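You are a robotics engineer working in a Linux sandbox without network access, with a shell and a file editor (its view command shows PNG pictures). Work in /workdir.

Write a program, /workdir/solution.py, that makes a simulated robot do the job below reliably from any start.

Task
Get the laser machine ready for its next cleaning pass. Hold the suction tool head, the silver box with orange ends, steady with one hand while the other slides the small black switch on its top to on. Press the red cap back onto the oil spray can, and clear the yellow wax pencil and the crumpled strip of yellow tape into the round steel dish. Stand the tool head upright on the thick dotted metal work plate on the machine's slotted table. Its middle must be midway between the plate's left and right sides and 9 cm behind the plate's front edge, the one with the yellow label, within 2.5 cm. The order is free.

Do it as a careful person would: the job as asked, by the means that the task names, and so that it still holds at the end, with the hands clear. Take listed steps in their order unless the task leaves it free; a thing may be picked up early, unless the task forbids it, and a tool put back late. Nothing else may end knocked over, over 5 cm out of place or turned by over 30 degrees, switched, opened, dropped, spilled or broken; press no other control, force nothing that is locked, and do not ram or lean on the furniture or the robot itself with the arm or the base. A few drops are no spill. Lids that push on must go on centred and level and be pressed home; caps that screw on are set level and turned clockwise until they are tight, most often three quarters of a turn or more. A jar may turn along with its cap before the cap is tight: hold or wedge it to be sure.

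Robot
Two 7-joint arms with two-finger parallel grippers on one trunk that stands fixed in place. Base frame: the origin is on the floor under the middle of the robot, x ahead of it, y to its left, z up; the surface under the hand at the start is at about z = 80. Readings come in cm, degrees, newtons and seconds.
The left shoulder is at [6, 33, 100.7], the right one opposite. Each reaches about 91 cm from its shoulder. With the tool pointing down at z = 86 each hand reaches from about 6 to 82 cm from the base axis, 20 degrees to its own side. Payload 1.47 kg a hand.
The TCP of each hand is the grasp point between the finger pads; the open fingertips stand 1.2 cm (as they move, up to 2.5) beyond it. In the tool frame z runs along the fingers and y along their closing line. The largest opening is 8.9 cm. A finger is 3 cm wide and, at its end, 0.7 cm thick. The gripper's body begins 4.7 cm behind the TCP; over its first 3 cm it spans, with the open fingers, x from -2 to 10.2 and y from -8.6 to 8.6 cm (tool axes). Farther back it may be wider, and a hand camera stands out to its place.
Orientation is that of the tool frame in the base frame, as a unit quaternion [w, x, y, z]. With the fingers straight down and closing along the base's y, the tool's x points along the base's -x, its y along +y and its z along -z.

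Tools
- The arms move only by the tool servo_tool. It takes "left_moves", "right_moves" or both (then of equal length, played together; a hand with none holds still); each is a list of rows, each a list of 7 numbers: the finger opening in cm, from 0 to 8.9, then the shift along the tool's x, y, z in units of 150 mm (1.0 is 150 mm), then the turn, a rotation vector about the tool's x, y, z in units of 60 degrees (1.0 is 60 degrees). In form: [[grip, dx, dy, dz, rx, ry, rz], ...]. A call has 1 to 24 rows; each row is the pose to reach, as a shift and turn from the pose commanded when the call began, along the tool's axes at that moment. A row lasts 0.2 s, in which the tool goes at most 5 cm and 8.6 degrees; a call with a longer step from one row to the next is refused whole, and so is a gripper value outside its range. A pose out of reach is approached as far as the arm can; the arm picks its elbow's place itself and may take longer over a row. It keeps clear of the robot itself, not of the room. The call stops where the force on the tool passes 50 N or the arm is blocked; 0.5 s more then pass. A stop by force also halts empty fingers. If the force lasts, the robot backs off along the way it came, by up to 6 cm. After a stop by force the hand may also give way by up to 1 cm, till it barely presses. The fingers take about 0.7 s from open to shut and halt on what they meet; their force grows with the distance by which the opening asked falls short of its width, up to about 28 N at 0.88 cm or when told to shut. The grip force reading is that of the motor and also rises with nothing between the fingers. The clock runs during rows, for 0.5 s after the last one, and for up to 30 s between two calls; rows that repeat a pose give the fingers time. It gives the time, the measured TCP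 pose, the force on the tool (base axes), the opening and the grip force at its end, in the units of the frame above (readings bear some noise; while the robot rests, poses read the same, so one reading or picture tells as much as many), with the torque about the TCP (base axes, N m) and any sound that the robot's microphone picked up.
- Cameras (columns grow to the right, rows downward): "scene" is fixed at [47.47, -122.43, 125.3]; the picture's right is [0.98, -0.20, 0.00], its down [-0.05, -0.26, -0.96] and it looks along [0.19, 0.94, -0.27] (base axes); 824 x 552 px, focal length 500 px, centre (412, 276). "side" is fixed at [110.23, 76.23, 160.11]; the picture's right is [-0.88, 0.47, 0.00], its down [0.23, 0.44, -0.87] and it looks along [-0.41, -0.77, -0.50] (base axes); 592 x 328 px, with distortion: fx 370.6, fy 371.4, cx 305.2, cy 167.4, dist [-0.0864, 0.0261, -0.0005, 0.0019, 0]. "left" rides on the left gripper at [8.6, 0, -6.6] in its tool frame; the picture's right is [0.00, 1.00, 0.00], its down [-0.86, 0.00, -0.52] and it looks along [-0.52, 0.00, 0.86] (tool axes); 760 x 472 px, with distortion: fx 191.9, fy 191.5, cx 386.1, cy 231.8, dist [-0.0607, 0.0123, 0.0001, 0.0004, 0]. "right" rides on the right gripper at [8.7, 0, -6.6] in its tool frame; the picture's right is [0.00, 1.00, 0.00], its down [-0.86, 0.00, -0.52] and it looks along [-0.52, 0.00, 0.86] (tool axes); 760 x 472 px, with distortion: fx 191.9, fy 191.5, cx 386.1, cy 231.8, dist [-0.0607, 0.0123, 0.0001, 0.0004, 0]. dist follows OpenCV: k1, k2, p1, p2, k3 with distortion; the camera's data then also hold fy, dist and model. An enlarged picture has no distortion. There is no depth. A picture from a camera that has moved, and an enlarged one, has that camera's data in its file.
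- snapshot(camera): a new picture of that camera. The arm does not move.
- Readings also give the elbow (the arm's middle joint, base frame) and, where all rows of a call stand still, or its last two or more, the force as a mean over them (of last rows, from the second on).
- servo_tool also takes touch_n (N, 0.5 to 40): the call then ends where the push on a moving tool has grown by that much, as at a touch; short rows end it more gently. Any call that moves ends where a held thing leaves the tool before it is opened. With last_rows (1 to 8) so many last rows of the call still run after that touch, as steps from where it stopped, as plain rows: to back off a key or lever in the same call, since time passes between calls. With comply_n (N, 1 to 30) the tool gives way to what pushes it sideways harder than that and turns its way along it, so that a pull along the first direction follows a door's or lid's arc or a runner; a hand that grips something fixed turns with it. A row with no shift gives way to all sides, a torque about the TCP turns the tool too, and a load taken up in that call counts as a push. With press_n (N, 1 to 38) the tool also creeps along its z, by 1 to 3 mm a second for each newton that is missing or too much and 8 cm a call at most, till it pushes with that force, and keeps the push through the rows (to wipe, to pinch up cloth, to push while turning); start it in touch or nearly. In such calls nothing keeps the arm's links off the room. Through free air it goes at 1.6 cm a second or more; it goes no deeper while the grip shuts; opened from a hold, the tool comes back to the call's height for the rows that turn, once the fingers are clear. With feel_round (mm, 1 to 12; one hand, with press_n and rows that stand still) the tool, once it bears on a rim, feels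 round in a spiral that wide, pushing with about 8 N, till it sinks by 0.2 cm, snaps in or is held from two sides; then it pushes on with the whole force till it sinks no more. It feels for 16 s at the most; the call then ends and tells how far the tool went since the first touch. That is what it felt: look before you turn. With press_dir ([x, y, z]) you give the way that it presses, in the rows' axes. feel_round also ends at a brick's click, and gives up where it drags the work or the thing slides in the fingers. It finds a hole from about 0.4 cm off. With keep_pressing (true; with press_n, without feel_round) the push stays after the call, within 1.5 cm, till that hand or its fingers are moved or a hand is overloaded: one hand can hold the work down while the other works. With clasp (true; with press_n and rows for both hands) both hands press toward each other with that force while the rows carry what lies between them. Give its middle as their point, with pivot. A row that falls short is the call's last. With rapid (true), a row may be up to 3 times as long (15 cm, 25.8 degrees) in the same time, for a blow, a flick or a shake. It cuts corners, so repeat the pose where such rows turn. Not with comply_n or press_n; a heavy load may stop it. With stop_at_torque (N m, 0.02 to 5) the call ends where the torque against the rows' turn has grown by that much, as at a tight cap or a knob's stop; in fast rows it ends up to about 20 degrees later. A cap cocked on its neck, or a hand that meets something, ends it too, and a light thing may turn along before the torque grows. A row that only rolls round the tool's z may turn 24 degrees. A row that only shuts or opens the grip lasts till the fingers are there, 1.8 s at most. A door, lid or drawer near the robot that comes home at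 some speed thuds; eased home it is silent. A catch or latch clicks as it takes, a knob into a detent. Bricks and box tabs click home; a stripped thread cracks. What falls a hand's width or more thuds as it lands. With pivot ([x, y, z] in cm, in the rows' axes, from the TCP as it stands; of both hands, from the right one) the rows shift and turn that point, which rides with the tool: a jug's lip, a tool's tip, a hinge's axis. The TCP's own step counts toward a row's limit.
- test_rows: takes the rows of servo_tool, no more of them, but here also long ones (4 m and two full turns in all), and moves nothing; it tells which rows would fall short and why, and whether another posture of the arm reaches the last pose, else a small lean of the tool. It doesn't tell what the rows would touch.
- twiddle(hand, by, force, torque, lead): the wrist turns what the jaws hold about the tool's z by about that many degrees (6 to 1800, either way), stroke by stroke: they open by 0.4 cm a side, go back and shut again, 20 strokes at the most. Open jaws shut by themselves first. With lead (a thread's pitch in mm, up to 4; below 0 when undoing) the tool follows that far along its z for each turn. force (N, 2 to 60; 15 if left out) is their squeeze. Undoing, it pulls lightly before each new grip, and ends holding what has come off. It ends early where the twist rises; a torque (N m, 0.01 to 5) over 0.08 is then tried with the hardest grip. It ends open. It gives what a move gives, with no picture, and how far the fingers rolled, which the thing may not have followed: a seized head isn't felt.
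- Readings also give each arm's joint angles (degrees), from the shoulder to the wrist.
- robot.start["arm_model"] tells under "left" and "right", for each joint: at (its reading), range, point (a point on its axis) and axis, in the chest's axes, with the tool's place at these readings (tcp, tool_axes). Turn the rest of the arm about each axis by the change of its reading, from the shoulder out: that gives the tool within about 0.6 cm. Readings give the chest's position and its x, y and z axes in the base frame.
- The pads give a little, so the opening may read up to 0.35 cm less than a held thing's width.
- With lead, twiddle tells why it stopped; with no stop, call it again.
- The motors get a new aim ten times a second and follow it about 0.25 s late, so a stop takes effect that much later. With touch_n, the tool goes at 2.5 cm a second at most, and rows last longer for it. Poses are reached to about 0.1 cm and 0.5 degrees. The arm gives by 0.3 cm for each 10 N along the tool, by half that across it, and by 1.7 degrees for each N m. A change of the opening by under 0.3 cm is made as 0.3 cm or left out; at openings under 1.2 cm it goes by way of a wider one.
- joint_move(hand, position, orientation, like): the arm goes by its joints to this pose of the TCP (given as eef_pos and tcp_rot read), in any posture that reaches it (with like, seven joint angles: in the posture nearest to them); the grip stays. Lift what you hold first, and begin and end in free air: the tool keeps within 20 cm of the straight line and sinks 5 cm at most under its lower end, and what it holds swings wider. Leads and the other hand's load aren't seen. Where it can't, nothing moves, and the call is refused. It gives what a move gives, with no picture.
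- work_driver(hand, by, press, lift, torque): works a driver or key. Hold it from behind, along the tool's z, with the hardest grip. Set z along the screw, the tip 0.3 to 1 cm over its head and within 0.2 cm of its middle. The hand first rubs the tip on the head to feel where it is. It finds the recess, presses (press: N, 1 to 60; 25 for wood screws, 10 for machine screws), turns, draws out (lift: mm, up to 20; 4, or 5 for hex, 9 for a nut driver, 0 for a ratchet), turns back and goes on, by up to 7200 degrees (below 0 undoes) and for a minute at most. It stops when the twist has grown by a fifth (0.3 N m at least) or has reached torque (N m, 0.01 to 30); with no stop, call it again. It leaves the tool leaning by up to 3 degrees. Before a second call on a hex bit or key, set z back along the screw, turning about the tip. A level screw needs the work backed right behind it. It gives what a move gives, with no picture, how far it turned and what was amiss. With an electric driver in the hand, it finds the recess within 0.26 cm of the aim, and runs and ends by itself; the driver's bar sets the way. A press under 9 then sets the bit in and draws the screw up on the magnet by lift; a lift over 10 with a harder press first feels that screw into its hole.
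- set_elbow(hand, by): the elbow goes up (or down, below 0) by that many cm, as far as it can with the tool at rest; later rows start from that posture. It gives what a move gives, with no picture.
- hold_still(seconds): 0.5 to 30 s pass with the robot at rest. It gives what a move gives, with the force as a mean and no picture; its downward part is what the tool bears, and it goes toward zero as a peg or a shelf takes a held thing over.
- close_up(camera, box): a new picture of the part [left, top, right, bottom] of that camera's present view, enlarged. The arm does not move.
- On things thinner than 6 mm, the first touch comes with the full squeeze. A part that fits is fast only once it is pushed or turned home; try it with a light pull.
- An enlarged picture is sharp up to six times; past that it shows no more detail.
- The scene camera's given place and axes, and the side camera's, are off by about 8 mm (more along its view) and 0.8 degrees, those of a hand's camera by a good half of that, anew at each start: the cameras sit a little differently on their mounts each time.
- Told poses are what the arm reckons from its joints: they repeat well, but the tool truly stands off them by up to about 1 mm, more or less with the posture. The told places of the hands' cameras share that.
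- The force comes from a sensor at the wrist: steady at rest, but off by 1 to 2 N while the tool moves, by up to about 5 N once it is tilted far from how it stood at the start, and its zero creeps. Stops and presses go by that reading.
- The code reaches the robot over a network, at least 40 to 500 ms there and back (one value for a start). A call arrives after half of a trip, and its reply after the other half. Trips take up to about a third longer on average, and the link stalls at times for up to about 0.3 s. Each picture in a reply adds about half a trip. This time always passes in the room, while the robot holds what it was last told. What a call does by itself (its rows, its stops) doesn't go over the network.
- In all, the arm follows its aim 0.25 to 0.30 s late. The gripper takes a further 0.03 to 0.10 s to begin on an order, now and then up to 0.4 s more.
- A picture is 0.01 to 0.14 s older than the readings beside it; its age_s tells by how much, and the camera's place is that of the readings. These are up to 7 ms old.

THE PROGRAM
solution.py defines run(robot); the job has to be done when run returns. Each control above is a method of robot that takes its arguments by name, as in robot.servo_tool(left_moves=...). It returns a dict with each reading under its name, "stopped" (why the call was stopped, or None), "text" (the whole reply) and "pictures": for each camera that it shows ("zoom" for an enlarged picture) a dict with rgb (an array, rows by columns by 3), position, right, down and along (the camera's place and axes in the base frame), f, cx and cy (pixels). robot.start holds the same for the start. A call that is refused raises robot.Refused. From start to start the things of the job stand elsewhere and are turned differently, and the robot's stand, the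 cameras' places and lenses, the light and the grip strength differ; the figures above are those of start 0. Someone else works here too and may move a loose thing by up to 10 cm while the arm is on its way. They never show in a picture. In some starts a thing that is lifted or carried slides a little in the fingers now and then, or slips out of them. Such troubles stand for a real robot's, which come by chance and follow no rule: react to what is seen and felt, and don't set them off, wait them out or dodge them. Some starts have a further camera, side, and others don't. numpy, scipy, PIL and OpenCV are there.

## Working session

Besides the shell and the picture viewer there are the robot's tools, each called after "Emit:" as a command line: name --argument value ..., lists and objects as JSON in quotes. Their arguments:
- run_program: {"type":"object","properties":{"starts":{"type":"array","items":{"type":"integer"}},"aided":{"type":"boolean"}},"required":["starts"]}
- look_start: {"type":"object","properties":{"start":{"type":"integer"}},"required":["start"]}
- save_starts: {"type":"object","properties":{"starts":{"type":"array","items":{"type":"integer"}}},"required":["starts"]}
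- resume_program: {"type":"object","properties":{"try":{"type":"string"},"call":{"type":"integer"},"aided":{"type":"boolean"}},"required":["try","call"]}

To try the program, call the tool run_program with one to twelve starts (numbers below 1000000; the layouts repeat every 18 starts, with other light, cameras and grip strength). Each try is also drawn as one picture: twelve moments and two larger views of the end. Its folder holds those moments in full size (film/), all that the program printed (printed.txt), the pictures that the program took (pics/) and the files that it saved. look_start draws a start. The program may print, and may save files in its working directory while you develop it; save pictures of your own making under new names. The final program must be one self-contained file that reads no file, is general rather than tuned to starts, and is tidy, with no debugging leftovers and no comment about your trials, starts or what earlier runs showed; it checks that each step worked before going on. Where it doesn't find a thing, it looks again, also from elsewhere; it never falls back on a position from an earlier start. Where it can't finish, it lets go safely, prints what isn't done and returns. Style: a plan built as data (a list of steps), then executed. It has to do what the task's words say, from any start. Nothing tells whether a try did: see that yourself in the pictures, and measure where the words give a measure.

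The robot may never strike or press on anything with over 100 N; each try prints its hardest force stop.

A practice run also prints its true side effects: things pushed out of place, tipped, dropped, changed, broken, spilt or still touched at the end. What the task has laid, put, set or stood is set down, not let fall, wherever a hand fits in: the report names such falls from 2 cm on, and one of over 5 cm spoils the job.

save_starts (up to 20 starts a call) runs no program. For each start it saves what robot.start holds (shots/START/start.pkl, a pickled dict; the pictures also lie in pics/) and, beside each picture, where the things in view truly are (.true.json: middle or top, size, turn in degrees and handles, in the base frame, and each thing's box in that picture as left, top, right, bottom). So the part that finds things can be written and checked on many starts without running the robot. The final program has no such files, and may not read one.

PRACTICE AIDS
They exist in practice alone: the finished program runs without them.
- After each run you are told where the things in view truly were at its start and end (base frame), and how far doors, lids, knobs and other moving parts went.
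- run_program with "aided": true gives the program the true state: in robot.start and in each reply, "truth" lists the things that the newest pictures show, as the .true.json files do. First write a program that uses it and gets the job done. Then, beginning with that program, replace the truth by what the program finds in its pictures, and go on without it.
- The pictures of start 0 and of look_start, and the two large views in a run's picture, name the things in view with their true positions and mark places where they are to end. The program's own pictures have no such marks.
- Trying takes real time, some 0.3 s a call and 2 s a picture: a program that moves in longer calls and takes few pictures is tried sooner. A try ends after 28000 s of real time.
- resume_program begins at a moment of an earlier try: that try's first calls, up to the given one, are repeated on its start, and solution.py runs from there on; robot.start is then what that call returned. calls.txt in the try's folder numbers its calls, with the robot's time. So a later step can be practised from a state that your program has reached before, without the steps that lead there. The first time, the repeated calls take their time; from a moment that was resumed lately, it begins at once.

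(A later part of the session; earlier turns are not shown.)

```bash
cd /workdir && cat dev/p3_arms.py dev/p4_planning.py
```

```text
# ---------------------------------------------------------------- arms

OPEN = 8.9
CAMERA = np.array([8.65, 0.0, -6.6])
GRIPPER_BODY = np.array([  # balls (x, y, z, radius) in the tool's axes
    (0, -3.2, -7, 2.5), (0, 0, -7, 2.5), (0, 3.2, -7, 2.5), (0, -1.8, -11, 3.4), (0, 1.8, -11, 3.4),
    (0, 0, -15, 4), (0, 0, -20, 4.5), (0, 0, -25, 5), (-4, 0, -10.5, 2.5), (6, 0, -10.5, 1.2),
    (9.2, 0, -7.6, 2.2)])


def tip_reach(opening):
    """How far the fingertips stand beyond the TCP."""
    return float(np.interp(opening, (0, 2, 3, 5, 7, OPEN), (2.4, 2.47, 2.44, 2.23, 1.8, 1.45)))


def gripper_balls(opening):
    half, tip = opening / 2, tip_reach(opening)
    finger = np.array([(-1, half + 0.35, tip - 0.5, 0.5), (1, half + 0.35, tip - 0.5, 0.5),
                       (0, half + 0.5, tip - 2, 1.2), (0, half + 1, tip - 4, 1.4),
                       (0, 0.45 * half + 4.6, -5.5, 1.8)])
    return np.vstack([finger, finger * (1, -1, 1, 1), GRIPPER_BODY])


def swept(balls, poses):
    """The balls, carried through the poses."""
    return np.vstack([np.column_stack([pose.point(balls[:, :3]), balls[:, 3]])
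                      for pose in path_through(poses, 3.0)])


def distance_between(balls, others):
    apart = norm(balls[:, None, :3] - others[:, :3]) - balls[:, None, 3] - others[:, 3]
    return float(apart.min())


class Chain:
    """An arm's kinematics; each method works on a table of postures at once."""

    def __init__(self, model, chest):
        self.zero, self.limits = np.radians(model["at"]), np.radians(model["range"])
        self.points = chest.point(model["point"])
        self.axes = unit(model["axis"]) @ chest.axes.T
        axes = Rotation.from_matrix(np.array(model["tool_axes"]).T).as_matrix()
        self.tool = chest @ Pose(np.array(model["tcp"]), axes)
        self.skews = [np.cross(np.eye(3), axis) for axis in self.axes]
        wrist = self.tool.local(self.points[4])
        self.wrist = -wrist[2]
        self.length = (norm(self.points[3] - self.points[1]) + norm(self.points[4] - self.points[3])
                       + norm(wrist[:2]))

    def forward(self, postures):
        """The tool's place and axes, and each joint's place and axis."""
        turn, shift, points, axes = np.eye(3)[None], np.zeros((len(postures), 3)), [], []
        for point, axis, skew, angle in zip(self.points, self.axes, self.skews,
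                                            (postures - self.zero).T[..., None, None]):
            points.append(turn @ point + shift)
            turn = turn @ (np.eye(3) + np.sin(angle) * skew + (1 - np.cos(angle)) * (skew @ skew))
            axes.append(turn @ axis)
            shift = points[-1] - turn @ point
        return (turn @ self.tool.pos + shift, turn @ self.tool.axes,
                np.stack(points, 1), np.stack(axes, 1))

    def solve(self, pose, postures, settle=0):
        """Brings postures to the pose, untwisting the arm for `settle` rounds; tells which arrive."""
        low, high = self.limits.T + np.radians([[5], [-5]])
        for turn in range(settle + 40):
            pos, axes, points, joints = self.forward(postures)
            error = np.hstack([(pose.pos - pos) / 30,
                               Rotation.from_matrix(pose.axes @ axes.transpose(0, 2, 1)).as_rotvec()])
            if turn >= settle and np.abs(error).max() < 5e-4:
                break
            slopes = np.concatenate([np.cross(joints, pos[:, None] - points) / 30, joints], 2)
            pull = -0.3 * postures * (0, 0, 1, 0, 0.5, 0, 0.1) * (turn < settle)
            rest = error - np.einsum("nji,nj->ni", slopes, pull)
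            gram = slopes.transpose(0, 2, 1) @ slopes + 1e-3 * np.eye(6)
            change = pull + (slopes @ np.linalg.solve(gram, rest[..., None]))[..., 0]
            change /= np.maximum(1, np.abs(change).max(1, keepdims=True) / 0.4)
            postures = np.clip(postures + change, low, high)
        return postures, norm(error) < 4e-3

    def follow(self, path, posture=None):
        """The easiest run of postures along the path, from this posture or any; None if none."""
        if posture is None:
            aim = bearing(path[0].pos - self.points[0]) * np.sign(self.axes[0, 2])
            scatter = np.random.default_rng(0).normal(size=(12, 7)) * (30, 20, 30, 25, 35, 40, 80)
            postures, arrived = self.solve(path[0], np.radians(scatter + (aim, 0, 0, 90, 0, 70, 0)), 25)
            tracks = postures[arrived, None]
        else:
            tracks = posture[None, None]
        for pose in path[1:]:
            if len(tracks):
                postures, arrived = self.solve(pose, tracks[:, -1], 10)
                arrived &= np.abs(postures - tracks[:, -1]).max(1) < 1.2
                tracks = np.concatenate([tracks, postures[:, None]], 1)[arrived]
        return min(tracks, key=lambda track: self.strain(track).max(), default=None)

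    def strain(self, postures):
        """Grows with a twisted arm and with joints near their ends."""
        room = np.minimum(postures - self.limits[:, 0], self.limits[:, 1] - postures)
        return (postures ** 2 @ (0.05, 0, 1, 0, 0.5, 0, 0.1)
                + 10 * (np.maximum(0.5 - room, 0) ** 2).sum(1))

    def balls(self, posture):
        """The upper arm, forearm and wrist as balls."""
        joints = self.forward(posture[None])[2][0]
        centres = np.vstack([np.linspace(joints[1], joints[2], 5),
                             np.linspace(joints[3], joints[4], 6), joints[6]])
        return np.column_stack([centres, np.full(len(centres), 5.5)])

    def pose(self, posture):
        pos, axes, _, _ = self.forward(posture[None])
        return Pose(pos[0], axes[0])


class Hand:
    """One arm with its gripper and camera."""

    def __init__(self, robot, name):
        self.robot, self.name, self.reply = robot, name, robot.start
        chest = Pose(np.array(robot.start["chest position"]), np.array(robot.start["chest axes"]).T)
        self.chain = Chain(robot.start["arm_model"][name], chest)
        self.shoulder = self.chain.points[0]
        self.side = np.sign(self.shoulder[1])
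        self.pillar = Block(upright(self.shoulder + 6 * UP), (0, 0), 7.5, np.inf)
        self.opening, self.mount = OPEN, np.zeros(6)
        self.rest = self.posture_for(
            tool_pose(self.shoulder + (14, 25 * self.side, 12), 60 * self.side))
        self.raised = self.posture_for(tool_pose(self.shoulder + (30, 0, 25), 0))

    def posture_for(self, pose):
        track = self.chain.follow([pose])
        if track is None:
            raise Trouble(f"the {self.name} arm does not reach {pose.pos.round()}")
        return track[0]

    def read(self, what):
        return np.array(self.reply[f"{self.name}_{what}"], float)

    @property
    def pose(self):
        w, x, y, z = self.read("tcp_rot")
        return Pose(self.read("eef_pos"), Rotation.from_quat([x, y, z, w]).as_matrix())

    @property
    def posture(self):
        return np.radians(self.read("joint angles"))

    @property
    def width(self):
        return float(self.read("grip_width"))

    def stretch(self, pose):
        """How far the wrist is from the shoulder at this pose, as a part of the arm's length."""
        return float(norm(pose.backed(self.chain.wrist).pos - self.shoulder)) / self.chain.length

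    def balls(self, posture=None):
        posture = self.posture if posture is None else posture
        return np.vstack([self.chain.balls(posture),
                          swept(gripper_balls(self.opening), [self.chain.pose(posture)])])

    def holds(self):
        return self.width > self.opening + 0.25

    def rows(self, poses):
        rows, here = [], self.pose
        for pose in poses:
            turn = Rotation.from_matrix(here.axes.T @ pose.axes).as_rotvec(degrees=True)
            rows.append([self.opening, *(here.local(pose.pos) / 15).tolist(), *(turn / 60).tolist()])
        return {f"{self.name}_moves": rows}

    def can_follow(self, poses):
        return "every row is in reach" in self.robot.test_rows(**self.rows(poses))["text"]

    def servo(self, goal, step, **options):
        """Goes straight toward the goal; tells why it stopped on the way, if it did."""
        while True:
            path = path_through([self.pose, goal], step, 7.0)[1:]
            self.reply = self.robot.servo_tool(**self.rows(path[:24]), **options)
            if self.reply["stopped"] or len(path) <= 24:
                return self.reply["stopped"]

    def move(self, goal, step=3.5, **options):
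        """A straight move that has to arrive."""
        stopped = self.servo(goal, step, **options)
        distance, angle = self.pose.gap(goal)
        if stopped or distance > 1.0 or angle > 4.0:
            raise Trouble(f"the {self.name} hand did not arrive: {stopped or 'out of reach'}")

    def feel(self, goal, force, step=0.3):
        """A slow move that ends at a touch; tells whether there was one."""
        stopped = self.servo(goal, max(step, self.pose.gap(goal)[0] / 23.5), touch_n=force)
        if stopped and "force" not in stopped:
            raise Trouble(f"the {self.name} hand was {stopped}")
        return bool(stopped)

    def grip(self, opening):
        if opening != self.opening:
            self.opening = float(opening)
            self.reply = self.robot.servo_tool(**self.rows([self.pose]))

    def swing(self, posture):
        """Goes by the joints to the posture, in stages short enough to keep to that way."""
        stages = int(np.ceil(np.abs(posture - self.posture).max() / np.radians(70)))
        for stage in np.linspace(self.posture, posture, stages + 1)[1:]:
            pose = self.chain.pose(stage)
            x, y, z, w = Rotation.from_matrix(pose.axes).as_quat().tolist()
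            self.reply = self.robot.joint_move(hand=self.name, position=pose.pos.tolist(),
                                               orientation=[w, x, y, z],
                                               like=np.degrees(stage).tolist())
            if self.reply["stopped"]:
                raise Trouble(f"the {self.name} hand was {self.reply['stopped']}")

    def snapshot(self):
        return View(self.robot.snapshot(camera=self.name)["pictures"][self.name], self.mount)

    def close_up(self, wide, points):
        """An enlarged picture of the part of the wide view that holds these points."""
        pixels = wide.project(points)[wide.shows(points, 0)]
        if not len(pixels):
            raise Trouble(f"the {self.name} camera does not point at its target")
        box = np.r_[np.maximum(pixels.min(0) - 10, 0), np.minimum(pixels.max(0) + 10, wide.size)]
        reply = self.robot.close_up(camera=self.name, box=box.round().astype(int).tolist())
        return View(reply["pictures"]["zoom"], self.mount)


# ---------------------------------------------------------------- the scene

BENCH = 80.0
BENCH_MIDDLE, BENCH_REACH = np.array([40.0, -5.0, BENCH]), (28.0, 62.0)
TRAVEL_HEIGHT = BENCH + 31.0
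STRIPS = ("first strip", "second strip")

# Each thing: its shape when upright, the turn to search over, the least score that counts as
# seen, whether it is measured in an enlarged picture, and its shape if it may have fallen.
Kind = namedtuple("Kind", "shape turns least enlarge fallen")
KINDS = {"plate": Kind(PLATE, 16, 0.4, True, None),
         "can": Kind(CAN, 0, 0.2, True, None),
         "dish": Kind(DISH, 0, 0.2, False, None),
         "head": Kind(HEAD, 180, 0.6, True, WHOLE_HEAD),
         "cap": Kind(CAP, 0, 0.5, False, CAP),
         **{name: Kind(STRIP, 90, 0.6, False, STRIP) for name in STRIPS}}

# The room that things take: the owner, the middle of the top in its axes, and a block's sizes.
SOLIDS = {"head": ("head", (0, 0, 12.8), (3.25, 11.25), 0.0, 12.8),
          "stub": ("head", STUB + HEAD_HEIGHT * UP, (0, 0), 2.1, 7.0),
          "can": ("can", CAN_HEIGHT * UP, (0, 0), CAN_RADIUS, CAN_HEIGHT),
          "cap": ("cap", CAP_HEIGHT * UP, (0, 0), CAN_RADIUS, CAP_HEIGHT),
          "dish": ("dish", DISH_HEIGHT * UP, (0, 0), DISH_RADIUS, DISH_HEIGHT, 1.1),
          **{name: (name, STRIP_HEIGHT * UP, (STRIP_HALF - 0.5, 0), 0.5, 0.8) for name in STRIPS},
          "plate": ("plate", (23, 0, 0), (23, 19), 0.0, 4.0),
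          "table": ("plate", (24, 0, -4), (25.5, 45), 0.0, 3.0),
          "rails": ("plate", (0, -6, -8.5), (10, 39), 0.0, 6.0),
          "laser": ("plate", (43.5, 0, 100), (30, 45), 0.0, 86.5),
          "hoses": ("plate", (0, -44, 100), (4, 11), 0.0, 110.0)}


def stands(pose):
    return pose.tilt < 12


class Scene:
    """Where the things were last seen, and what else is in the way."""

    def __init__(self):
        self.poses, self.views = {}, []
        self.clutter = cKDTree(np.zeros((1, 3)))

    def supposing(self, **poses):
        scene = copy(self)
        scene.poses = {**self.poses, **poses}
        return scene

    @property
    def front(self):
        """How far ahead the work plate begins."""
        return self.poses["plate"].pos[0] if "plate" in self.poses else 80.0

    def find(self, name):
        """Searches the views for a thing; gives its score and its pose."""
        kind, views = KINDS[name], self.views
        if name in STRIPS:
            return self.find_strip(name)
        guess, reach = upright(BENCH_MIDDLE), BENCH_REACH
        if name == "plate":
            guess, reach = upright((82, -20, BENCH + PLATE_HEIGHT)), (20, 40)
        score, pose = best_of(locate(kind.shape, views, guess, (*reach, kind.turns)))
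        if kind.fallen:
            points = coloured_points(kind.fallen.colour, views, (10, -70, BENCH),
                                     (self.front + 30, 60, BENCH + 30))
            other_score, other = best_of(settle(kind.fallen, views, [pose])
                                         + hunt(kind.fallen, views, points))
            if not stands(other) or other.gap(pose)[0] > 2:
                return other_score, self.levelled(other)
        return score, pose

    def find_strip(self, name):
        """One that lies outside the dish comes first."""
        points = coloured_points("yellow", self.views, (8, -70, BENCH - 0.5),
                                 (self.front - 15, 60, BENCH + 7))
        for other in STRIPS:
            if other in self.poses:
                points = points[distance_to_block(points, self.block(other)) > 0.8]
        inside = np.array([self.in_dish(point) for point in points], bool)
        for some in (points[~inside], points):
            score, pose = best_of(self.not_taken(name, hunt(STRIP, self.views, some)))
            if score > KINDS[name].least:
                along = pose.axes[:, 0]
                pitch = np.degrees(np.arcsin(along[2]))
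                return score, self.levelled(Pose(pose.pos, about("z", bearing(along))
                                                 @ about("y", -pitch)), STRIP_HEIGHT)
        return best_of([])

    def not_taken(self, name, found):
        """Drops the poses in which the other strip is known to lie."""
        others = [self.poses[other] for other in STRIPS
                  if name in STRIPS and other != name and other in self.poses]
        return [(score, pose) for score, pose in found
                if not any(norm(other.local(pose.pos) / (6, 1.2, 4)) < 1
                           and abs(wrap(pose.turn - other.turn, 180)) < 15 for other in others)]

    def levelled(self, pose, height=0.0):
        """The pose set straight on the bench or the plate, if it is about there."""
        for level in (BENCH + height, BENCH + PLATE_HEIGHT + height):
            if stands(pose) and abs(pose.pos[2] - level) < 0.7:
                return upright(pose.pos, pose.turn).at_height(level)
        return pose

    def in_dish(self, point):
        return "dish" in self.poses and norm((point - self.poses["dish"].pos)[:2]) < DISH_RADIUS

    def block(self, name):
        owner, top, *sizes = SOLIDS[name]
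        return Block(self.poses[owner] @ upright(top), *sizes)

    def blocks(self, ignore=()):
        return [self.block(name) for name, (owner, *_) in SOLIDS.items()
                if owner in self.poses and name not in ignore]

    def room(self, balls, ignore=(), more=()):
        """The gap between the balls and each thing that is not ignored."""
        gaps = [distance_to_block(balls[:, :3], block) for block in [*self.blocks(ignore), *more]]
        gaps.append(self.clutter.query(balls[:, :3])[0] - 1.0)
        return (np.array(gaps) - balls[:, 3]).min(1)

    def keep_clutter(self, cloud):
        """Keeps the points that show something else standing on the bench."""
        cloud = cloud[(cloud[:, 2] > BENCH + 1.5) & (cloud[:, 2] < BENCH + 14)]
        for block in self.blocks():
            cloud = cloud[distance_to_block(cloud, block._replace(wall=np.inf)) > 2.5]
        cloud = cloud[cKDTree(cloud).query_ball_point(cloud, 4.0, return_length=True) > 4]
        self.clutter = cKDTree(np.vstack([np.zeros(3), *(cloud - 2 * k * UP for k in range(5))]))

    def unevenness(self, points):
        """Tells a bare stretch of bench (near 0) from one with something lying on it."""
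        strengths = [np.where(view.shows(points),
                              norm(view.sample("edges", view.project(points), 1.0)), 1.0)
                     for view in self.views]
        return float(np.percentile(np.percentile(strengths, 20, axis=0), 98))


# ---------------------------------------------------------------- choosing a way to move

# A way to do something: the tool's poses in order, the things that it may come close to, and
# the balls through which a load passes.
Option = namedtuple("Option", "cost hand poses opening ignore load", defaults=[np.zeros((0, 4))])


def crowding(*gaps):
    return sum(np.inf if gap < 0.3 else 0.12 * max(5.0 - gap, 0.0) ** 2 for gap in gaps)


def overhead(hand, pose):
    """The pose at travel height from which the hand comes down to this one."""
    high = pose.at_height(max(TRAVEL_HEIGHT, pose.pos[2] + 3))
    while hand.stretch(high) > 0.92:
        high = high.shifted(unit((hand.shoulder - high.pos) * (1, 1, 0)))
    return high


def rank(scene, options, other_balls, hands, posture=None):
    """The options that are clear and in reach, best first, each with its arm's postures."""
    pillars, rated, ranked = [hand.pillar for hand in hands], [], []
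    for option in options:
        if max(map(option.hand.stretch, option.poses)) < 1.04:
            gripper = swept(gripper_balls(option.opening), option.poses)
            balls = np.vstack([option.load, gripper])
            cost = crowding(*scene.room(balls, option.ignore, pillars),
                            distance_between(balls, other_balls(option.hand)))
            if (gripper[:, 2] - gripper[:, 3])[gripper[:, 3] > 1.5].min() > BENCH + 1:
                rated.append((option.cost + cost, option))
    for cost, option in sorted(rated, key=lambda pair: pair[0]):
        if cost == np.inf or len(ranked) >= 8:
            break
        chain = option.hand.chain
        track = chain.follow(path_through(option.poses, 12.0), posture)
        if track is not None:
            balls = np.vstack([chain.balls(step) for step in track])
            cost += 0.3 * chain.strain(track).max() + crowding(
                *scene.room(balls), distance_between(balls, other_balls(option.hand)),
                (balls[:, 2] - balls[:, 3]).min() - BENCH)
            if cost < np.inf:
                ranked.append((cost, option, track))
    return [(option, track) for _, option, track in sorted(ranked, key=lambda entry: entry[0])]


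STUB_GRIP = STUB + 16.7 * UP
GOAL_DEPTH, GOAL_SLACK, HEAD_CLEARANCE = 9.2, 1.6, 2.0
CAP_GRIP, CAP_SQUEEZE = 3.2, 5.6
STRIP_OPENING = 3.5
HEAD_BALLS = np.array([(0, y, z, 3.25) for y in (-8, -4, 0, 4, 8) for z in (3.25, 9.5)])
STRIP_BALLS = np.array([(x, 0, 0, 0.7) for x in (-5.5, -2.8, 0, 2.8, 5.5)])


def stub_approach(scene, hand, heading, lean, back=9.0):
    """The poses that lead to a grasp on the head's stub, from above and from behind."""
    grasp = tool_pose(scene.poses["head"].point(STUB_GRIP), heading, lean)
    hover, near = (grasp.shifted(about("z", heading) @ by)
                   for by in ((-back, 0, 10), (-0.6 * back, 0, 5.5)))
    return [overhead(hand, hover), hover, near, grasp]


def hold_options(scene, hand):
    head = scene.poses["head"]
    outward = bearing(head.point(STUB) - hand.shoulder)
    for swerve, lean in product((0, -15, 15, -30, 30), (45, 60, 75, 30)):
        poses = stub_approach(scene, hand, outward + swerve, lean)
        reach_over = norm(head.local(poses[-1].point(CAMERA))[:2] - SWITCH[:2])
        yield Option(abs(swerve) / 40 + abs(lean - 50) / 40 + max(15 - reach_over, 0) / 2,
                     hand, poses, OPEN, ["stub"])


def push_options(scene, hand):
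    """Shut fingers come down beside the slider, with their flat side toward it."""
    head = scene.poses["head"]
    for heading, lean in product((head.turn, head.turn + 180), (0, 15, 30)):
        pose = tool_pose(head.point(SWITCH + (0, 2.3, 0)), heading, lean)
        pose = pose.shifted(-pose.axes @ (-0.7 * (lean > 0), 0, tip_reach(0)))
        hover = pose.shifted(7 * UP)
        yield Option(lean / 15, hand, [overhead(hand, hover), hover, pose], 0.0, ["head"])


def carry_options(scene, hands, goal):
    """The standing head goes by its stub: up, across, down at the goal; the hand backs off."""
    head = scene.poses["head"]
    height = max(head.pos[2], goal.pos[2]) + HEAD_CLEARANCE
    way = [head.at_height(height), goal.at_height(height), goal]
    load = swept(HEAD_BALLS, [head.shifted(2 * UP), *way])
    for hand, swerve, lean, back in product(hands, range(-45, 46, 15),
                                            (65, 55, 75, 45, 30, 15), (9, 5)):
        outward = bearing(goal.point(STUB) - hand.shoulder)
        heading = head.turn + swerve + 180 * (abs(wrap(outward - goal.turn)) > 90)
        poses = stub_approach(scene, hand, heading, lean, back)
        poses += [pose @ head.inverse() @ poses[-1] for pose in way]
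        yield Option(abs(swerve) / 20 + abs(lean - 60) / 40 - back / 20, hand,
                     [*poses, poses[-1].backed(12)], OPEN,
                     ["head", "stub", "plate", "table", "rails"], load)


def righting_options(scene, hands, goal):
    """The fallen head swings up about its foot, turning in the fingers, and goes to the goal."""
    head = scene.poses["head"]
    foot = min((upright((x, 0, 0)) for x in FOOT), key=lambda edge: (head @ edge).pos[2])
    lying, stub = head @ foot, head.point(STUB_GRIP)
    fall = np.copysign(head.tilt, head.axes[:, 2] @ about("z", head.turn)[:, 0])
    for drag in (0, 8, 16):
        risen = upright(lying.pos + drag * unit((stub - lying.pos) * (1, 1, 0)), head.turn)
        way = [lying.toward(risen, part) @ foot.inverse() for part in (0.2, 0.4, 0.6, 0.8, 1)]
        height = max(way[-1].pos[2], goal.pos[2]) + HEAD_CLEARANCE
        way += [way[-1].at_height(height), goal.at_height(height), goal]
        load = swept(HEAD_BALLS, way[2:])
        for hand, side, first, last in product(hands, (1, -1), range(-30, 46, 15), (55, 30, 0, -25)):
            grasp = tool_pose(stub, head.turn + 90 - 90 * side, first)
            leans = np.interp(range(len(way)), (-1, 4), (first, last))
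            poses = [overhead(hand, grasp.backed(13)), grasp.backed(13), grasp.backed(7), grasp]
            poses += [tool_pose(pose.point(STUB_GRIP), pose.turn + 90 - 90 * side, lean)
                      for pose, lean in zip(way, leans)]
            across = side * fall + first
            if 30 < abs(across) < 100:
                yield Option(abs(across - last) / 40 + drag / 10, hand,
                             [*poses, poses[-1].backed(12)], OPEN, ["head", "stub", "rails"], load)


def head_spots(scene):
    """Bare places on the bench for the head, the nearest first."""
    head, plate = scene.poses["head"], scene.poses["plate"]
    turn = head.turn + wrap(plate.turn - head.turn, 180)
    spots = [upright((x, y, BENCH), turn) for x in np.arange(34, scene.front - 16, 3.0)
             for y in np.arange(-44, 16, 4.0)]
    for spot in sorted(spots, key=lambda spot: norm(spot.pos - head.pos)):
        balls = swept(HEAD_BALLS * (1, 1, 0, 1), [spot])
        if (scene.room(balls, ["head", "stub"]).min() > 3
                and scene.unevenness(spot.point(flat_grid((4.5, 12.5), 0.5))) < 0.2):
            yield spot


def pick_options(scene, hands, name, target):
    """Grasps on the cap or a strip from which the same hand can go on to the target."""
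    thing = scene.poses[name]
    if name == "cap":
        grips, opening, leans = product([0.0], range(0, 360, 20)), OPEN, [0]
        height = CAP_GRIP
    else:
        grips, opening, leans = product([0, -2, 2, -4, 4], (0, 180)), STRIP_OPENING, [0, 25]
        height = tip_reach(opening) - STRIP_HEIGHT
    for (shift, heading), hand, lean in product(grips, hands, leans):
        grasp = thing @ tool_pose((shift, 0, height), heading, lean)
        swing = bearing(target - hand.shoulder) - bearing(thing.pos - hand.shoulder)
        ahead = tool_pose(target, thing.turn + heading + swing, lean)
        poses = [overhead(hand, grasp), grasp.shifted(12 * UP), grasp.shifted(6.5 * UP), grasp,
                 overhead(hand, grasp), ahead.at_height(BENCH + 25)]
        twist = abs(wrap(thing.turn + heading - bearing(thing.pos - hand.shoulder)))
        cost = abs(shift) / 2 + lean / 15 + twist / 150 + 2 * hand.stretch(poses[-1]) ** 4
        yield Option(cost, hand, poses, opening, [name])
        if name in STRIPS and scene.in_dish(thing.pos):
            yield Option(cost + 6, hand, poses, opening, STRIPS)


def laying_options(scene, hand, held):
    """Ways to lay the held strip in the middle of the dish, across one that is there."""
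    inside = [pose.turn for name, pose in scene.poses.items()
              if name in STRIPS and scene.in_dish(pose.pos)]
    for turn, height in product(range(0, 360, 20), (5.8, 10, 21)):
        place = upright(scene.poses["dish"].pos + (DISH_FLOOR + STRIP_HEIGHT) * UP, turn)
        down = place @ held.inverse()
        rise = BENCH + height + down.pos[2] - place.pos[2]
        way = [hand.pose, hand.pose.at_height(max(rise, hand.pose.pos[2])), down.at_height(rise)]
        load = swept(STRIP_BALLS, [pose @ held for pose in way])
        alongside = any(abs(wrap(turn - other, 180)) < 35 for other in inside)
        yield Option(hand.pose.gap(down)[1] / 150 + height / 10 + alongside, hand, [*way, down], 2.5,
                     ["dish", *STRIPS], load)


def capping_options(scene, hand, held):
    """Ways to bring the camera, and then the held cap, over the can."""
    can = scene.poses["can"]
    for turn in range(-180, 180, 20):
        down = upright(can.pos + CAP_SEAT * UP, (hand.pose @ held).turn + turn) @ held.inverse()
        over = down.shifted((CAN_HEIGHT - CAP_SEAT + 2.5) * UP)
        viewing = over.shifted(-CAMERA[0] * over.axes[:, 0] * (1, 1, 0))
        yield Option(abs(turn) / 100, hand,
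                     [hand.pose, hand.pose.at_height(over.pos[2]), viewing, over, down], 7.5, ["can"])
```

```bash
cd /workdir && cat dev/p5_job.py
```

```text
# ---------------------------------------------------------------- the job

# Where the left hand looks from (x, y, height, heading, lean); the right one mirrors it.
OUTLOOKS = [(44, 18, 34, -115, 15), (42, 8, 32, -45, 50), (55, 20, 34, 0, 65),
            (40, 25, 34, 0, 25), (36, 42, 36, 60, 25)]


class Job:
    """The robot's two hands at work on the scene."""

    def __init__(self, robot):
        self.hands = [Hand(robot, name) for name in ("left", "right")]
        self.first_pictures = dict(robot.start["pictures"])
        self.scene, self.surveys = Scene(), 0
        self.refused, self.origins, self.achieved = [], {}, set()

    # ---- getting about

    def other(self, hand):
        return self.hands[hand is self.hands[0]]

    def other_balls(self, hand):
        """The room of the other arm: where it is if it holds something, else where it rests."""
        other = self.other(hand)
        return other.balls(None if other in self.origins else other.rest)

    def rank(self, options, scene=None, posture=None):
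        fresh = [option for option in options
                 if not any(hand is option.hand and max(pose.gap(option.poses[-1])) < 2
                            for hand, pose in self.refused)]
        return rank(scene or self.scene, fresh, self.other_balls, self.hands, posture)

    def stand_clear(self, hand):
        """Draws the hand out of the machine and up to travel height."""
        beyond = hand.pose.pos[0] - (self.scene.front - 18)
        if beyond > 6:
            if hand.pose.pos[2] < TRAVEL_HEIGHT - 3:
                hand.servo(hand.pose.backed(6), 2.0)
            out = hand.pose.shifted((-beyond, 0, 0))
            hand.servo(out.at_height(max(out.pos[2], TRAVEL_HEIGHT)), 3.5)
        if hand.pose.pos[2] < TRAVEL_HEIGHT - 3:
            hand.servo(hand.pose.shifted(6 * UP), 2.0)
            hand.servo(overhead(hand, hand.pose), 3.5)

    def swing(self, hand, posture):
        """Takes the arm to a posture, directly or by way of its raised or resting one."""
        if np.abs(posture - hand.posture).max() < 0.05:
            return
        self.stand_clear(hand)
        for stops in ([posture], [hand.raised, posture], [hand.rest, posture]):
            steps = np.vstack([np.linspace(a, b, 14)[1:]
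                               for a, b in zip([hand.posture, *stops], stops)])
            balls = np.vstack([hand.balls(step) for step in steps])
            if min(*self.scene.room(balls), distance_between(balls, self.other(hand).balls())) > 1:
                for stop in stops:
                    hand.swing(stop)
                return
        raise Trouble(f"the {hand.name} arm finds no free way")

    def park(self, hand):
        self.swing(hand, hand.rest)

    def begin(self, ways):
        """Goes to the start of the best of the ranked ways that the arm can follow."""
        for option, track in ways:
            hand = option.hand
            if self.other(hand) not in self.origins:
                self.park(self.other(hand))
            self.refused.append((hand, option.poses[-1]))
            if hand not in self.origins:
                self.swing(hand, track[0])
            if hand.can_follow(option.poses):
                self.refused.pop()
                return option
        raise Trouble("no hand has a free way there")

    def recover(self):
        """Sets down what is held where it was taken, and brings the hands clear."""
        for hand in sorted(self.hands, key=lambda hand: hand in self.origins):
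            origin = self.origins.pop(hand, None)
            if origin and hand.holds() and hand.pose.gap(origin)[0] > 1:
                height = max(hand.pose.pos[2], origin.pos[2]) + 3
                hand.servo(hand.pose.at_height(height), 2.0)
                hand.servo(origin.at_height(height), 3.0)
                hand.feel(origin.shifted(-2 * UP), 4)
            if origin:
                hand.grip(OPEN if hand.pose.pos[2] > BENCH + 8 else min(hand.width + 2, OPEN))
            self.stand_clear(hand)

    # ---- looking

    def survey(self):
        """Looks round with both hands, from new places each time, for all that is not located."""
        scene, clouds = self.scene, []
        shift = np.array([-4 * (self.surveys % 2), 7 * (self.surveys % 3), 0])
        self.surveys += 1
        scene.views = []
        for hand in self.hands:
            first = self.first_pictures.pop(hand.name, None)
            views = [View(first, hand.mount)] if first else []
            self.park(self.other(hand))
            for *place, heading, lean in OUTLOOKS:
                pose = tool_pose((place + shift) * (1, hand.side, 1) + BENCH * UP,
                                 heading * hand.side, lean)
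                self.swing(hand, hand.posture_for(pose))
                hand.grip(OPEN)
                views.append(hand.snapshot())
            hand.mount, cloud = calibrate(views)
            scene.views += views
            clouds.append(cloud)
        for name, kind in KINDS.items():
            if name not in scene.poses:
                score, pose = scene.find(name)
                if score > kind.least / 3:
                    scene.poses[name] = pose
        if self.surveys == 1:
            scene.keep_clutter(np.vstack(clouds))

    def need(self, *names):
        if any(name not in self.scene.poses for name in names):
            self.survey()
        for name in names:
            if name not in self.scene.poses:
                raise Trouble(f"the {name} is not to be seen")

    def look(self, hand, name, leniency=1.0):
        """Finds a thing again near its last place; gives the view that it was measured in."""
        kind, last, view = KINDS[name], self.scene.poses.pop(name), hand.snapshot()
        model = kind.shape if stands(last) else kind.fallen
        found = self.scene.not_taken(name, locate(model, [view], last, (12, 12, kind.turns)))
        score, pose = best_of((score - 0.02 * last.gap(pose)[0], pose) for score, pose in found)
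        if kind.enlarge and stands(last):
            view = hand.close_up(view, pose.point(model.strokes[:, 0]))
            score, pose = polish(model, [view], pose, 0.2, kind.turns > 0)
        if score * leniency < kind.least:
            raise Trouble(f"the {name} is not where it was")
        self.scene.poses[name] = pose
        return view

    def has_moved(self, name, planned):
        distance, angle = planned.gap(self.scene.poses[name])
        return distance > 2 or angle > 10

    def approach(self, option, name):
        """Closes in on a thing, looking at each stop; gives the grasp for where it is now."""
        hand, planned = option.hand, self.scene.poses[name]
        hand.grip(option.opening)
        for pose in option.poses[1:3]:
            hand.move(self.scene.poses[name] @ planned.inverse() @ pose)
            self.look(hand, name, 1.0 if stands(planned) else 1.5)
            if self.has_moved(name, planned):
                raise Trouble(f"the {name} has moved")
        return self.scene.poses[name] @ planned.inverse() @ option.poses[3]

    def grasp(self, hand, name, opening, widths):
        self.origins[hand] = hand.pose
        hand.grip(opening)
        if not widths[0] < hand.width < widths[1]:
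            raise Trouble(f"the fingers did not close on the {name}")

    def take_up(self, hand, name):
        """From here on the thing is in the hand, not in the scene; gives its pose in the hand."""
        return hand.pose.inverse() @ self.scene.poses.pop(name)

    def carry(self, hand, name, poses, step=3.5):
        for pose in poses:
            hand.move(pose, step)
            if not hand.holds():
                raise Trouble(f"the {name} has left the fingers")

    def release(self, hand, name, opening, place):
        if not hand.holds():
            raise Trouble(f"the {name} has left the fingers")
        hand.grip(opening)
        del self.origins[hand]
        self.scene.poses[name] = place

    # ---- the tool head

    def take_stub(self, option):
        hand = option.hand
        if hand.feel(self.approach(option, "head"), 4, 0.5):
            raise Trouble("the hand met something on its way to the head")
        seen = self.scene.poses["head"]
        if stands(seen):
            self.look(hand, "head", 2.0)
            if self.has_moved("head", seen):
                raise Trouble("the head has moved")
            self.scene.poses["head"] = seen
        self.grasp(hand, "head", 0.0, (STUB_WIDTH - 0.5, STUB_WIDTH + 0.7))

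    def held_head(self, hand, held):
        """Where the head is in the hand now; it may have slid, or swung between the fingers."""
        guesses = [hand.pose @ Pose(np.zeros(3), about("y", swing)) @ held
                   for swing in range(-48, 49, 8)]
        score, head = best_of(settle(HEAD, [hand.snapshot()], guesses))
        seen = hand.pose.inverse() @ head
        distance, angle = seen.gap(held)
        return seen if score > KINDS["head"].least and (distance > 1 or angle > 4) else held

    def carry_head(self, ways, goal):
        option = self.begin(ways)
        hand, (*way, down, _) = option.hand, option.poses[3:]
        self.take_stub(option)
        fallen, held = not stands(self.scene.poses["head"]), self.take_up(hand, "head")
        if fallen:
            error, held = hand.pose.pos - way[0].pos, down.inverse() @ goal
            self.carry(hand, "head", [pose.shifted(error) for pose in way[1:-1]], 1.5)
            held = self.held_head(hand, held)
            height = way[-1].pos[2]
        else:
            height = way[1].pos[2]
            self.carry(hand, "head", [hand.pose.at_height(height)])
        over = (goal @ held.inverse()).at_height(height)
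        distance = hand.pose.gap(over)[0]
        self.carry(hand, "head", [over.toward(hand.pose, min(10 / max(distance, 1), 1))])
        self.carry(hand, "head", [over], 1.5)
        down = goal @ self.held_head(hand, held).inverse()
        self.carry(hand, "head", [down.shifted(1.2 * UP)], 1.0)
        if not hand.feel(down.shifted(-1.5 * UP), 8, 0.3):
            raise Trouble("the head does not come to rest")
        self.release(hand, "head", OPEN, goal)
        hand.move(hand.pose.backed(12), 2.0)
        self.look(hand, "head")

    def ways_with_head(self, plan):
        """What the plan offers; a head that is fallen or badly placed first goes to a good spot."""
        standing = stands(self.scene.poses["head"])
        ways = plan(self.scene) if standing else []
        if not ways:
            for spot in head_spots(self.scene):
                if len(plan(self.scene.supposing(head=spot))) > 2:
                    moves = carry_options if standing else righting_options
                    carries = self.rank(moves(self.scene, self.hands, spot))
                    if carries:
                        self.carry_head(carries, spot)
                        return plan(self.scene)
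        return ways

    def holds(self, scene):
        """Grasps on the stub that leave the other hand a way to the switch."""
        holder = max(self.hands, key=lambda hand: scene.poses["head"].local(hand.shoulder)[1])
        return [(option, track) for option, track in self.rank(hold_options(scene, holder), scene)[:4]
                if rank(scene, push_options(scene, self.other(holder)),
                        lambda _: holder.balls(track[-1]), self.hands)]

    def slider_travel(self, hand):
        """Looks at the head; tells how far its slider stands from the off position."""
        view, head = self.look(hand, "head"), self.scene.poses["head"]
        travels = np.arange(-0.4, SWITCH_TRAVEL + 0.4, 0.03)
        pos = head.point(SWITCH - travels[:, None] * (0, 1, 0))
        return travels[match(SLIDER, [view], pos, head.axes, 1.0).argmax()]

    def switch_on(self):
        self.need("head", "plate")
        hold = self.begin(self.ways_with_head(self.holds))
        self.take_stub(hold)
        holder, planned = hold.hand, self.scene.poses["head"]
        push = self.begin(self.rank(push_options(self.scene, self.other(holder))))
        hand = push.hand
        hand.move(push.poses[1])
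        hand.grip(0.0)
        if self.slider_travel(hand) < 0.7 * SWITCH_TRAVEL:
            head = self.scene.poses["head"]
            beside = head @ planned.inverse() @ push.poses[2]
            hand.move(beside.shifted(2 * UP))
            touched = hand.feel(beside.shifted(-0.8 * UP), 2, 0.2)
            if not touched or hand.pose.pos[2] > beside.pos[2] + 0.4:
                raise Trouble("the fingers did not land beside the switch")
            beside = beside.at_height(hand.pose.pos[2] + 0.25)
            hand.move(beside)
            hand.feel(beside.shifted(-2.2 * head.axes[:, 1]), 7, 0.15)
            hand.move(beside)
            hand.move(push.poses[1])
        if self.slider_travel(hand) < 0.7 * SWITCH_TRAVEL:
            raise Trouble("the slider has not gone over")
        self.achieved.add("switch")
        self.park(hand)
        self.release(holder, "head", OPEN, self.scene.poses["head"])
        holder.move(hold.poses[1], 2.0)

    def stand_head(self):
        self.need("head", "plate")
        if "switch" not in self.achieved:
            raise Trouble("its switch is not on yet")

        def goal(scene):
            head, plate = scene.poses["head"], scene.poses["plate"]
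            return plate @ upright((GOAL_DEPTH, 0, 0), 180 * (abs(wrap(head.turn - plate.turn)) > 90))

        self.carry_head(self.ways_with_head(lambda scene: self.rank(
            carry_options(scene, self.hands, goal(scene)), scene)), goal(self.scene))
        if self.scene.poses["head"].gap(goal(self.scene))[0] > GOAL_SLACK:
            raise Trouble("the head stands off its place")
        self.achieved.add("head")

    # ---- the pencil and the tape

    def clear_away(self, name):
        self.need(name, "dish")
        scene = self.scene
        option = self.begin(self.rank(pick_options(scene, self.hands, name, scene.poses["dish"].pos)))
        hand, grasp = option.hand, self.approach(option, name)
        hand.move(grasp.shifted(2.5 * UP))
        if hand.feel(grasp.shifted(-0.8 * UP), 2, 0.25):
            if hand.pose.pos[2] > grasp.pos[2] + 0.6:
                raise Trouble(f"the fingers did not land beside the {name}")
            hand.move(hand.pose.shifted(0.15 * UP))
        self.grasp(hand, name, 0.0, (0.4, 2.6))
        held = self.take_up(hand, name)
        held = Pose(held.pos * (1, 0, 1), held.axes)
        for _ in range(3):
            planned = scene.poses["dish"]
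            option = self.begin(self.rank(laying_options(scene, hand, held), posture=hand.posture))
            self.carry(hand, name, option.poses[1:3])
            self.look(hand, "dish")
            if not self.has_moved("dish", planned):
                break
        middle = scene.poses["dish"] @ planned.inverse() @ option.poses[3] @ held
        for shift in (0, 1, -1):
            place = middle @ upright((shift, 0, 0))
            down = place @ held.inverse()
            self.carry(hand, name, [down.shifted(3.6 * UP)])
            if hand.feel(down.shifted(-1.2 * UP), 2, 0.3) and hand.pose.pos[2] < down.pos[2] + 1.9:
                break
        else:
            raise Trouble(f"the {name} does not get down into the dish")
        hand.move(hand.pose.shifted(0.1 * UP))
        self.release(hand, name, hand.width + 0.9, place.shifted(0.3 * UP))
        hand.move(hand.pose.shifted(12 * UP), 2.0)
        self.look(hand, name, 1.3)
        if norm(scene.poses[name].pos - middle.pos) > 3:
            raise Trouble(f"the {name} does not lie in the dish")
        self.achieved.add(name)

    # ---- the cap

    def cap_sits(self):
        poses = self.scene.poses
        return norm(poses["cap"].pos - poses["can"].pos - CAP_SEAT * UP) < 1.0

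    def held_cap(self, hand, held):
        guess, wide = hand.pose @ held, hand.snapshot()
        score, cap = locate_held_cap(hand.close_up(wide, guess.point(AROUND_CAP)), guess)
        if score < 0.5:
            raise Trouble("the cap does not sit well in the fingers")
        return hand.pose.inverse() @ cap

    def put_cap_on(self):
        self.need("cap", "can")
        scene = self.scene
        option = self.begin(self.rank(pick_options(scene, self.hands, "cap", scene.poses["can"].pos)))
        hand = option.hand
        if not self.cap_sits():
            self.set_cap(hand, self.approach(option, "cap"))
        else:
            hand.move(option.poses[1])
        self.look(hand, "cap")
        if not self.cap_sits():
            raise Trouble("the cap does not sit on the can")
        self.press_cap(hand)

    def set_cap(self, hand, grasp):
        scene = self.scene
        if hand.feel(grasp, 3, 0.5):
            raise Trouble("the fingers met something on their way to the cap")
        self.grasp(hand, "cap", CAP_SQUEEZE, (5.7, 6.9))
        self.take_up(hand, "cap")
        held = Pose(np.array([0, 0, CAP_GRIP]), np.diag([1.0, -1.0, -1.0]))
        for _ in range(3):
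            planned = scene.poses["can"]
            option = self.begin(self.rank(capping_options(scene, hand, held), posture=hand.posture))
            self.carry(hand, "cap", option.poses[1:3])
            self.look(hand, "can")
            if not self.has_moved("can", planned):
                break
        seat = scene.poses["can"] @ planned.inverse() @ option.poses[4] @ held
        self.carry(hand, "cap", [(seat @ held.inverse()).at_height(hand.pose.pos[2])], 2.0)
        down = seat @ self.held_cap(hand, held).inverse()
        self.carry(hand, "cap", [down.at_height(hand.pose.pos[2])])
        if not hand.feel(down.shifted(-1.0 * UP), 3, 0.25) or hand.pose.pos[2] > down.pos[2] + 1.2:
            raise Trouble("the cap does not slip over the can")
        hand.feel(hand.pose.shifted(-1.5 * UP), 10, 0.1)
        self.release(hand, "cap", 7.5, upright(seat.pos))
        hand.move(hand.pose.shifted(12 * UP), 2.0)

    def press_cap(self, hand):
        """Pushes on the cap's middle with shut fingers; its height tells whether it is home."""
        top = Pose(self.scene.poses["cap"].pos + (CAP_HEIGHT + tip_reach(0)) * UP, hand.pose.axes)
        hand.grip(0.0)
        hand.move(top.shifted(1.2 * UP))
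        hand.feel(top.shifted(-1.6 * UP), 32, 0.1)
        hand.servo(top.shifted(1.8 * UP), 1.0)
        home = hand.feel(top.shifted(-1.0 * UP), 2, 0.1) and abs(hand.pose.pos[2] - top.pos[2]) < 0.3
        hand.move(top.shifted(8 * UP))
        if not home:
            raise Trouble("the cap has not gone home")
        self.achieved.add("cap")

    # ---- the end

    def clear_hands(self):
        for hand in self.hands:
            self.park(hand)
        self.achieved.add("hands")


Step = namedtuple("Step", "result what act tries")
PLAN = [
    Step("switch", "switch the tool head on", Job.switch_on, 6),
    Step("cap", "press the cap onto the can", Job.put_cap_on, 8),
    *(Step(name, f"clear the {name} (pencil or tape) into the dish",
           partial(Job.clear_away, name=name), 8) for name in STRIPS),
    Step("head", "stand the tool head on the work plate", Job.stand_head, 8),
    Step("hands", "bring the hands clear", Job.clear_hands, 2),
]


def carry_out(step, job, errors):
    for _ in range(step.tries):
        if step.result in job.achieved:
            return
        try:
            step.act(job)
        except errors as trouble:
            print(f"Trying to {step.what}: {trouble}")
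            try:
                job.recover()
            except errors as further:
                print(f"Trying to let go safely: {further}")


def run(robot):
    job = Job(robot)
    for step in PLAN:
        carry_out(step, job, (Trouble, robot.Refused))
    undone = [step.what for step in PLAN if step.result not in job.achieved]
    print("Not done: " + "; ".join(undone) if undone else "All done.")
```

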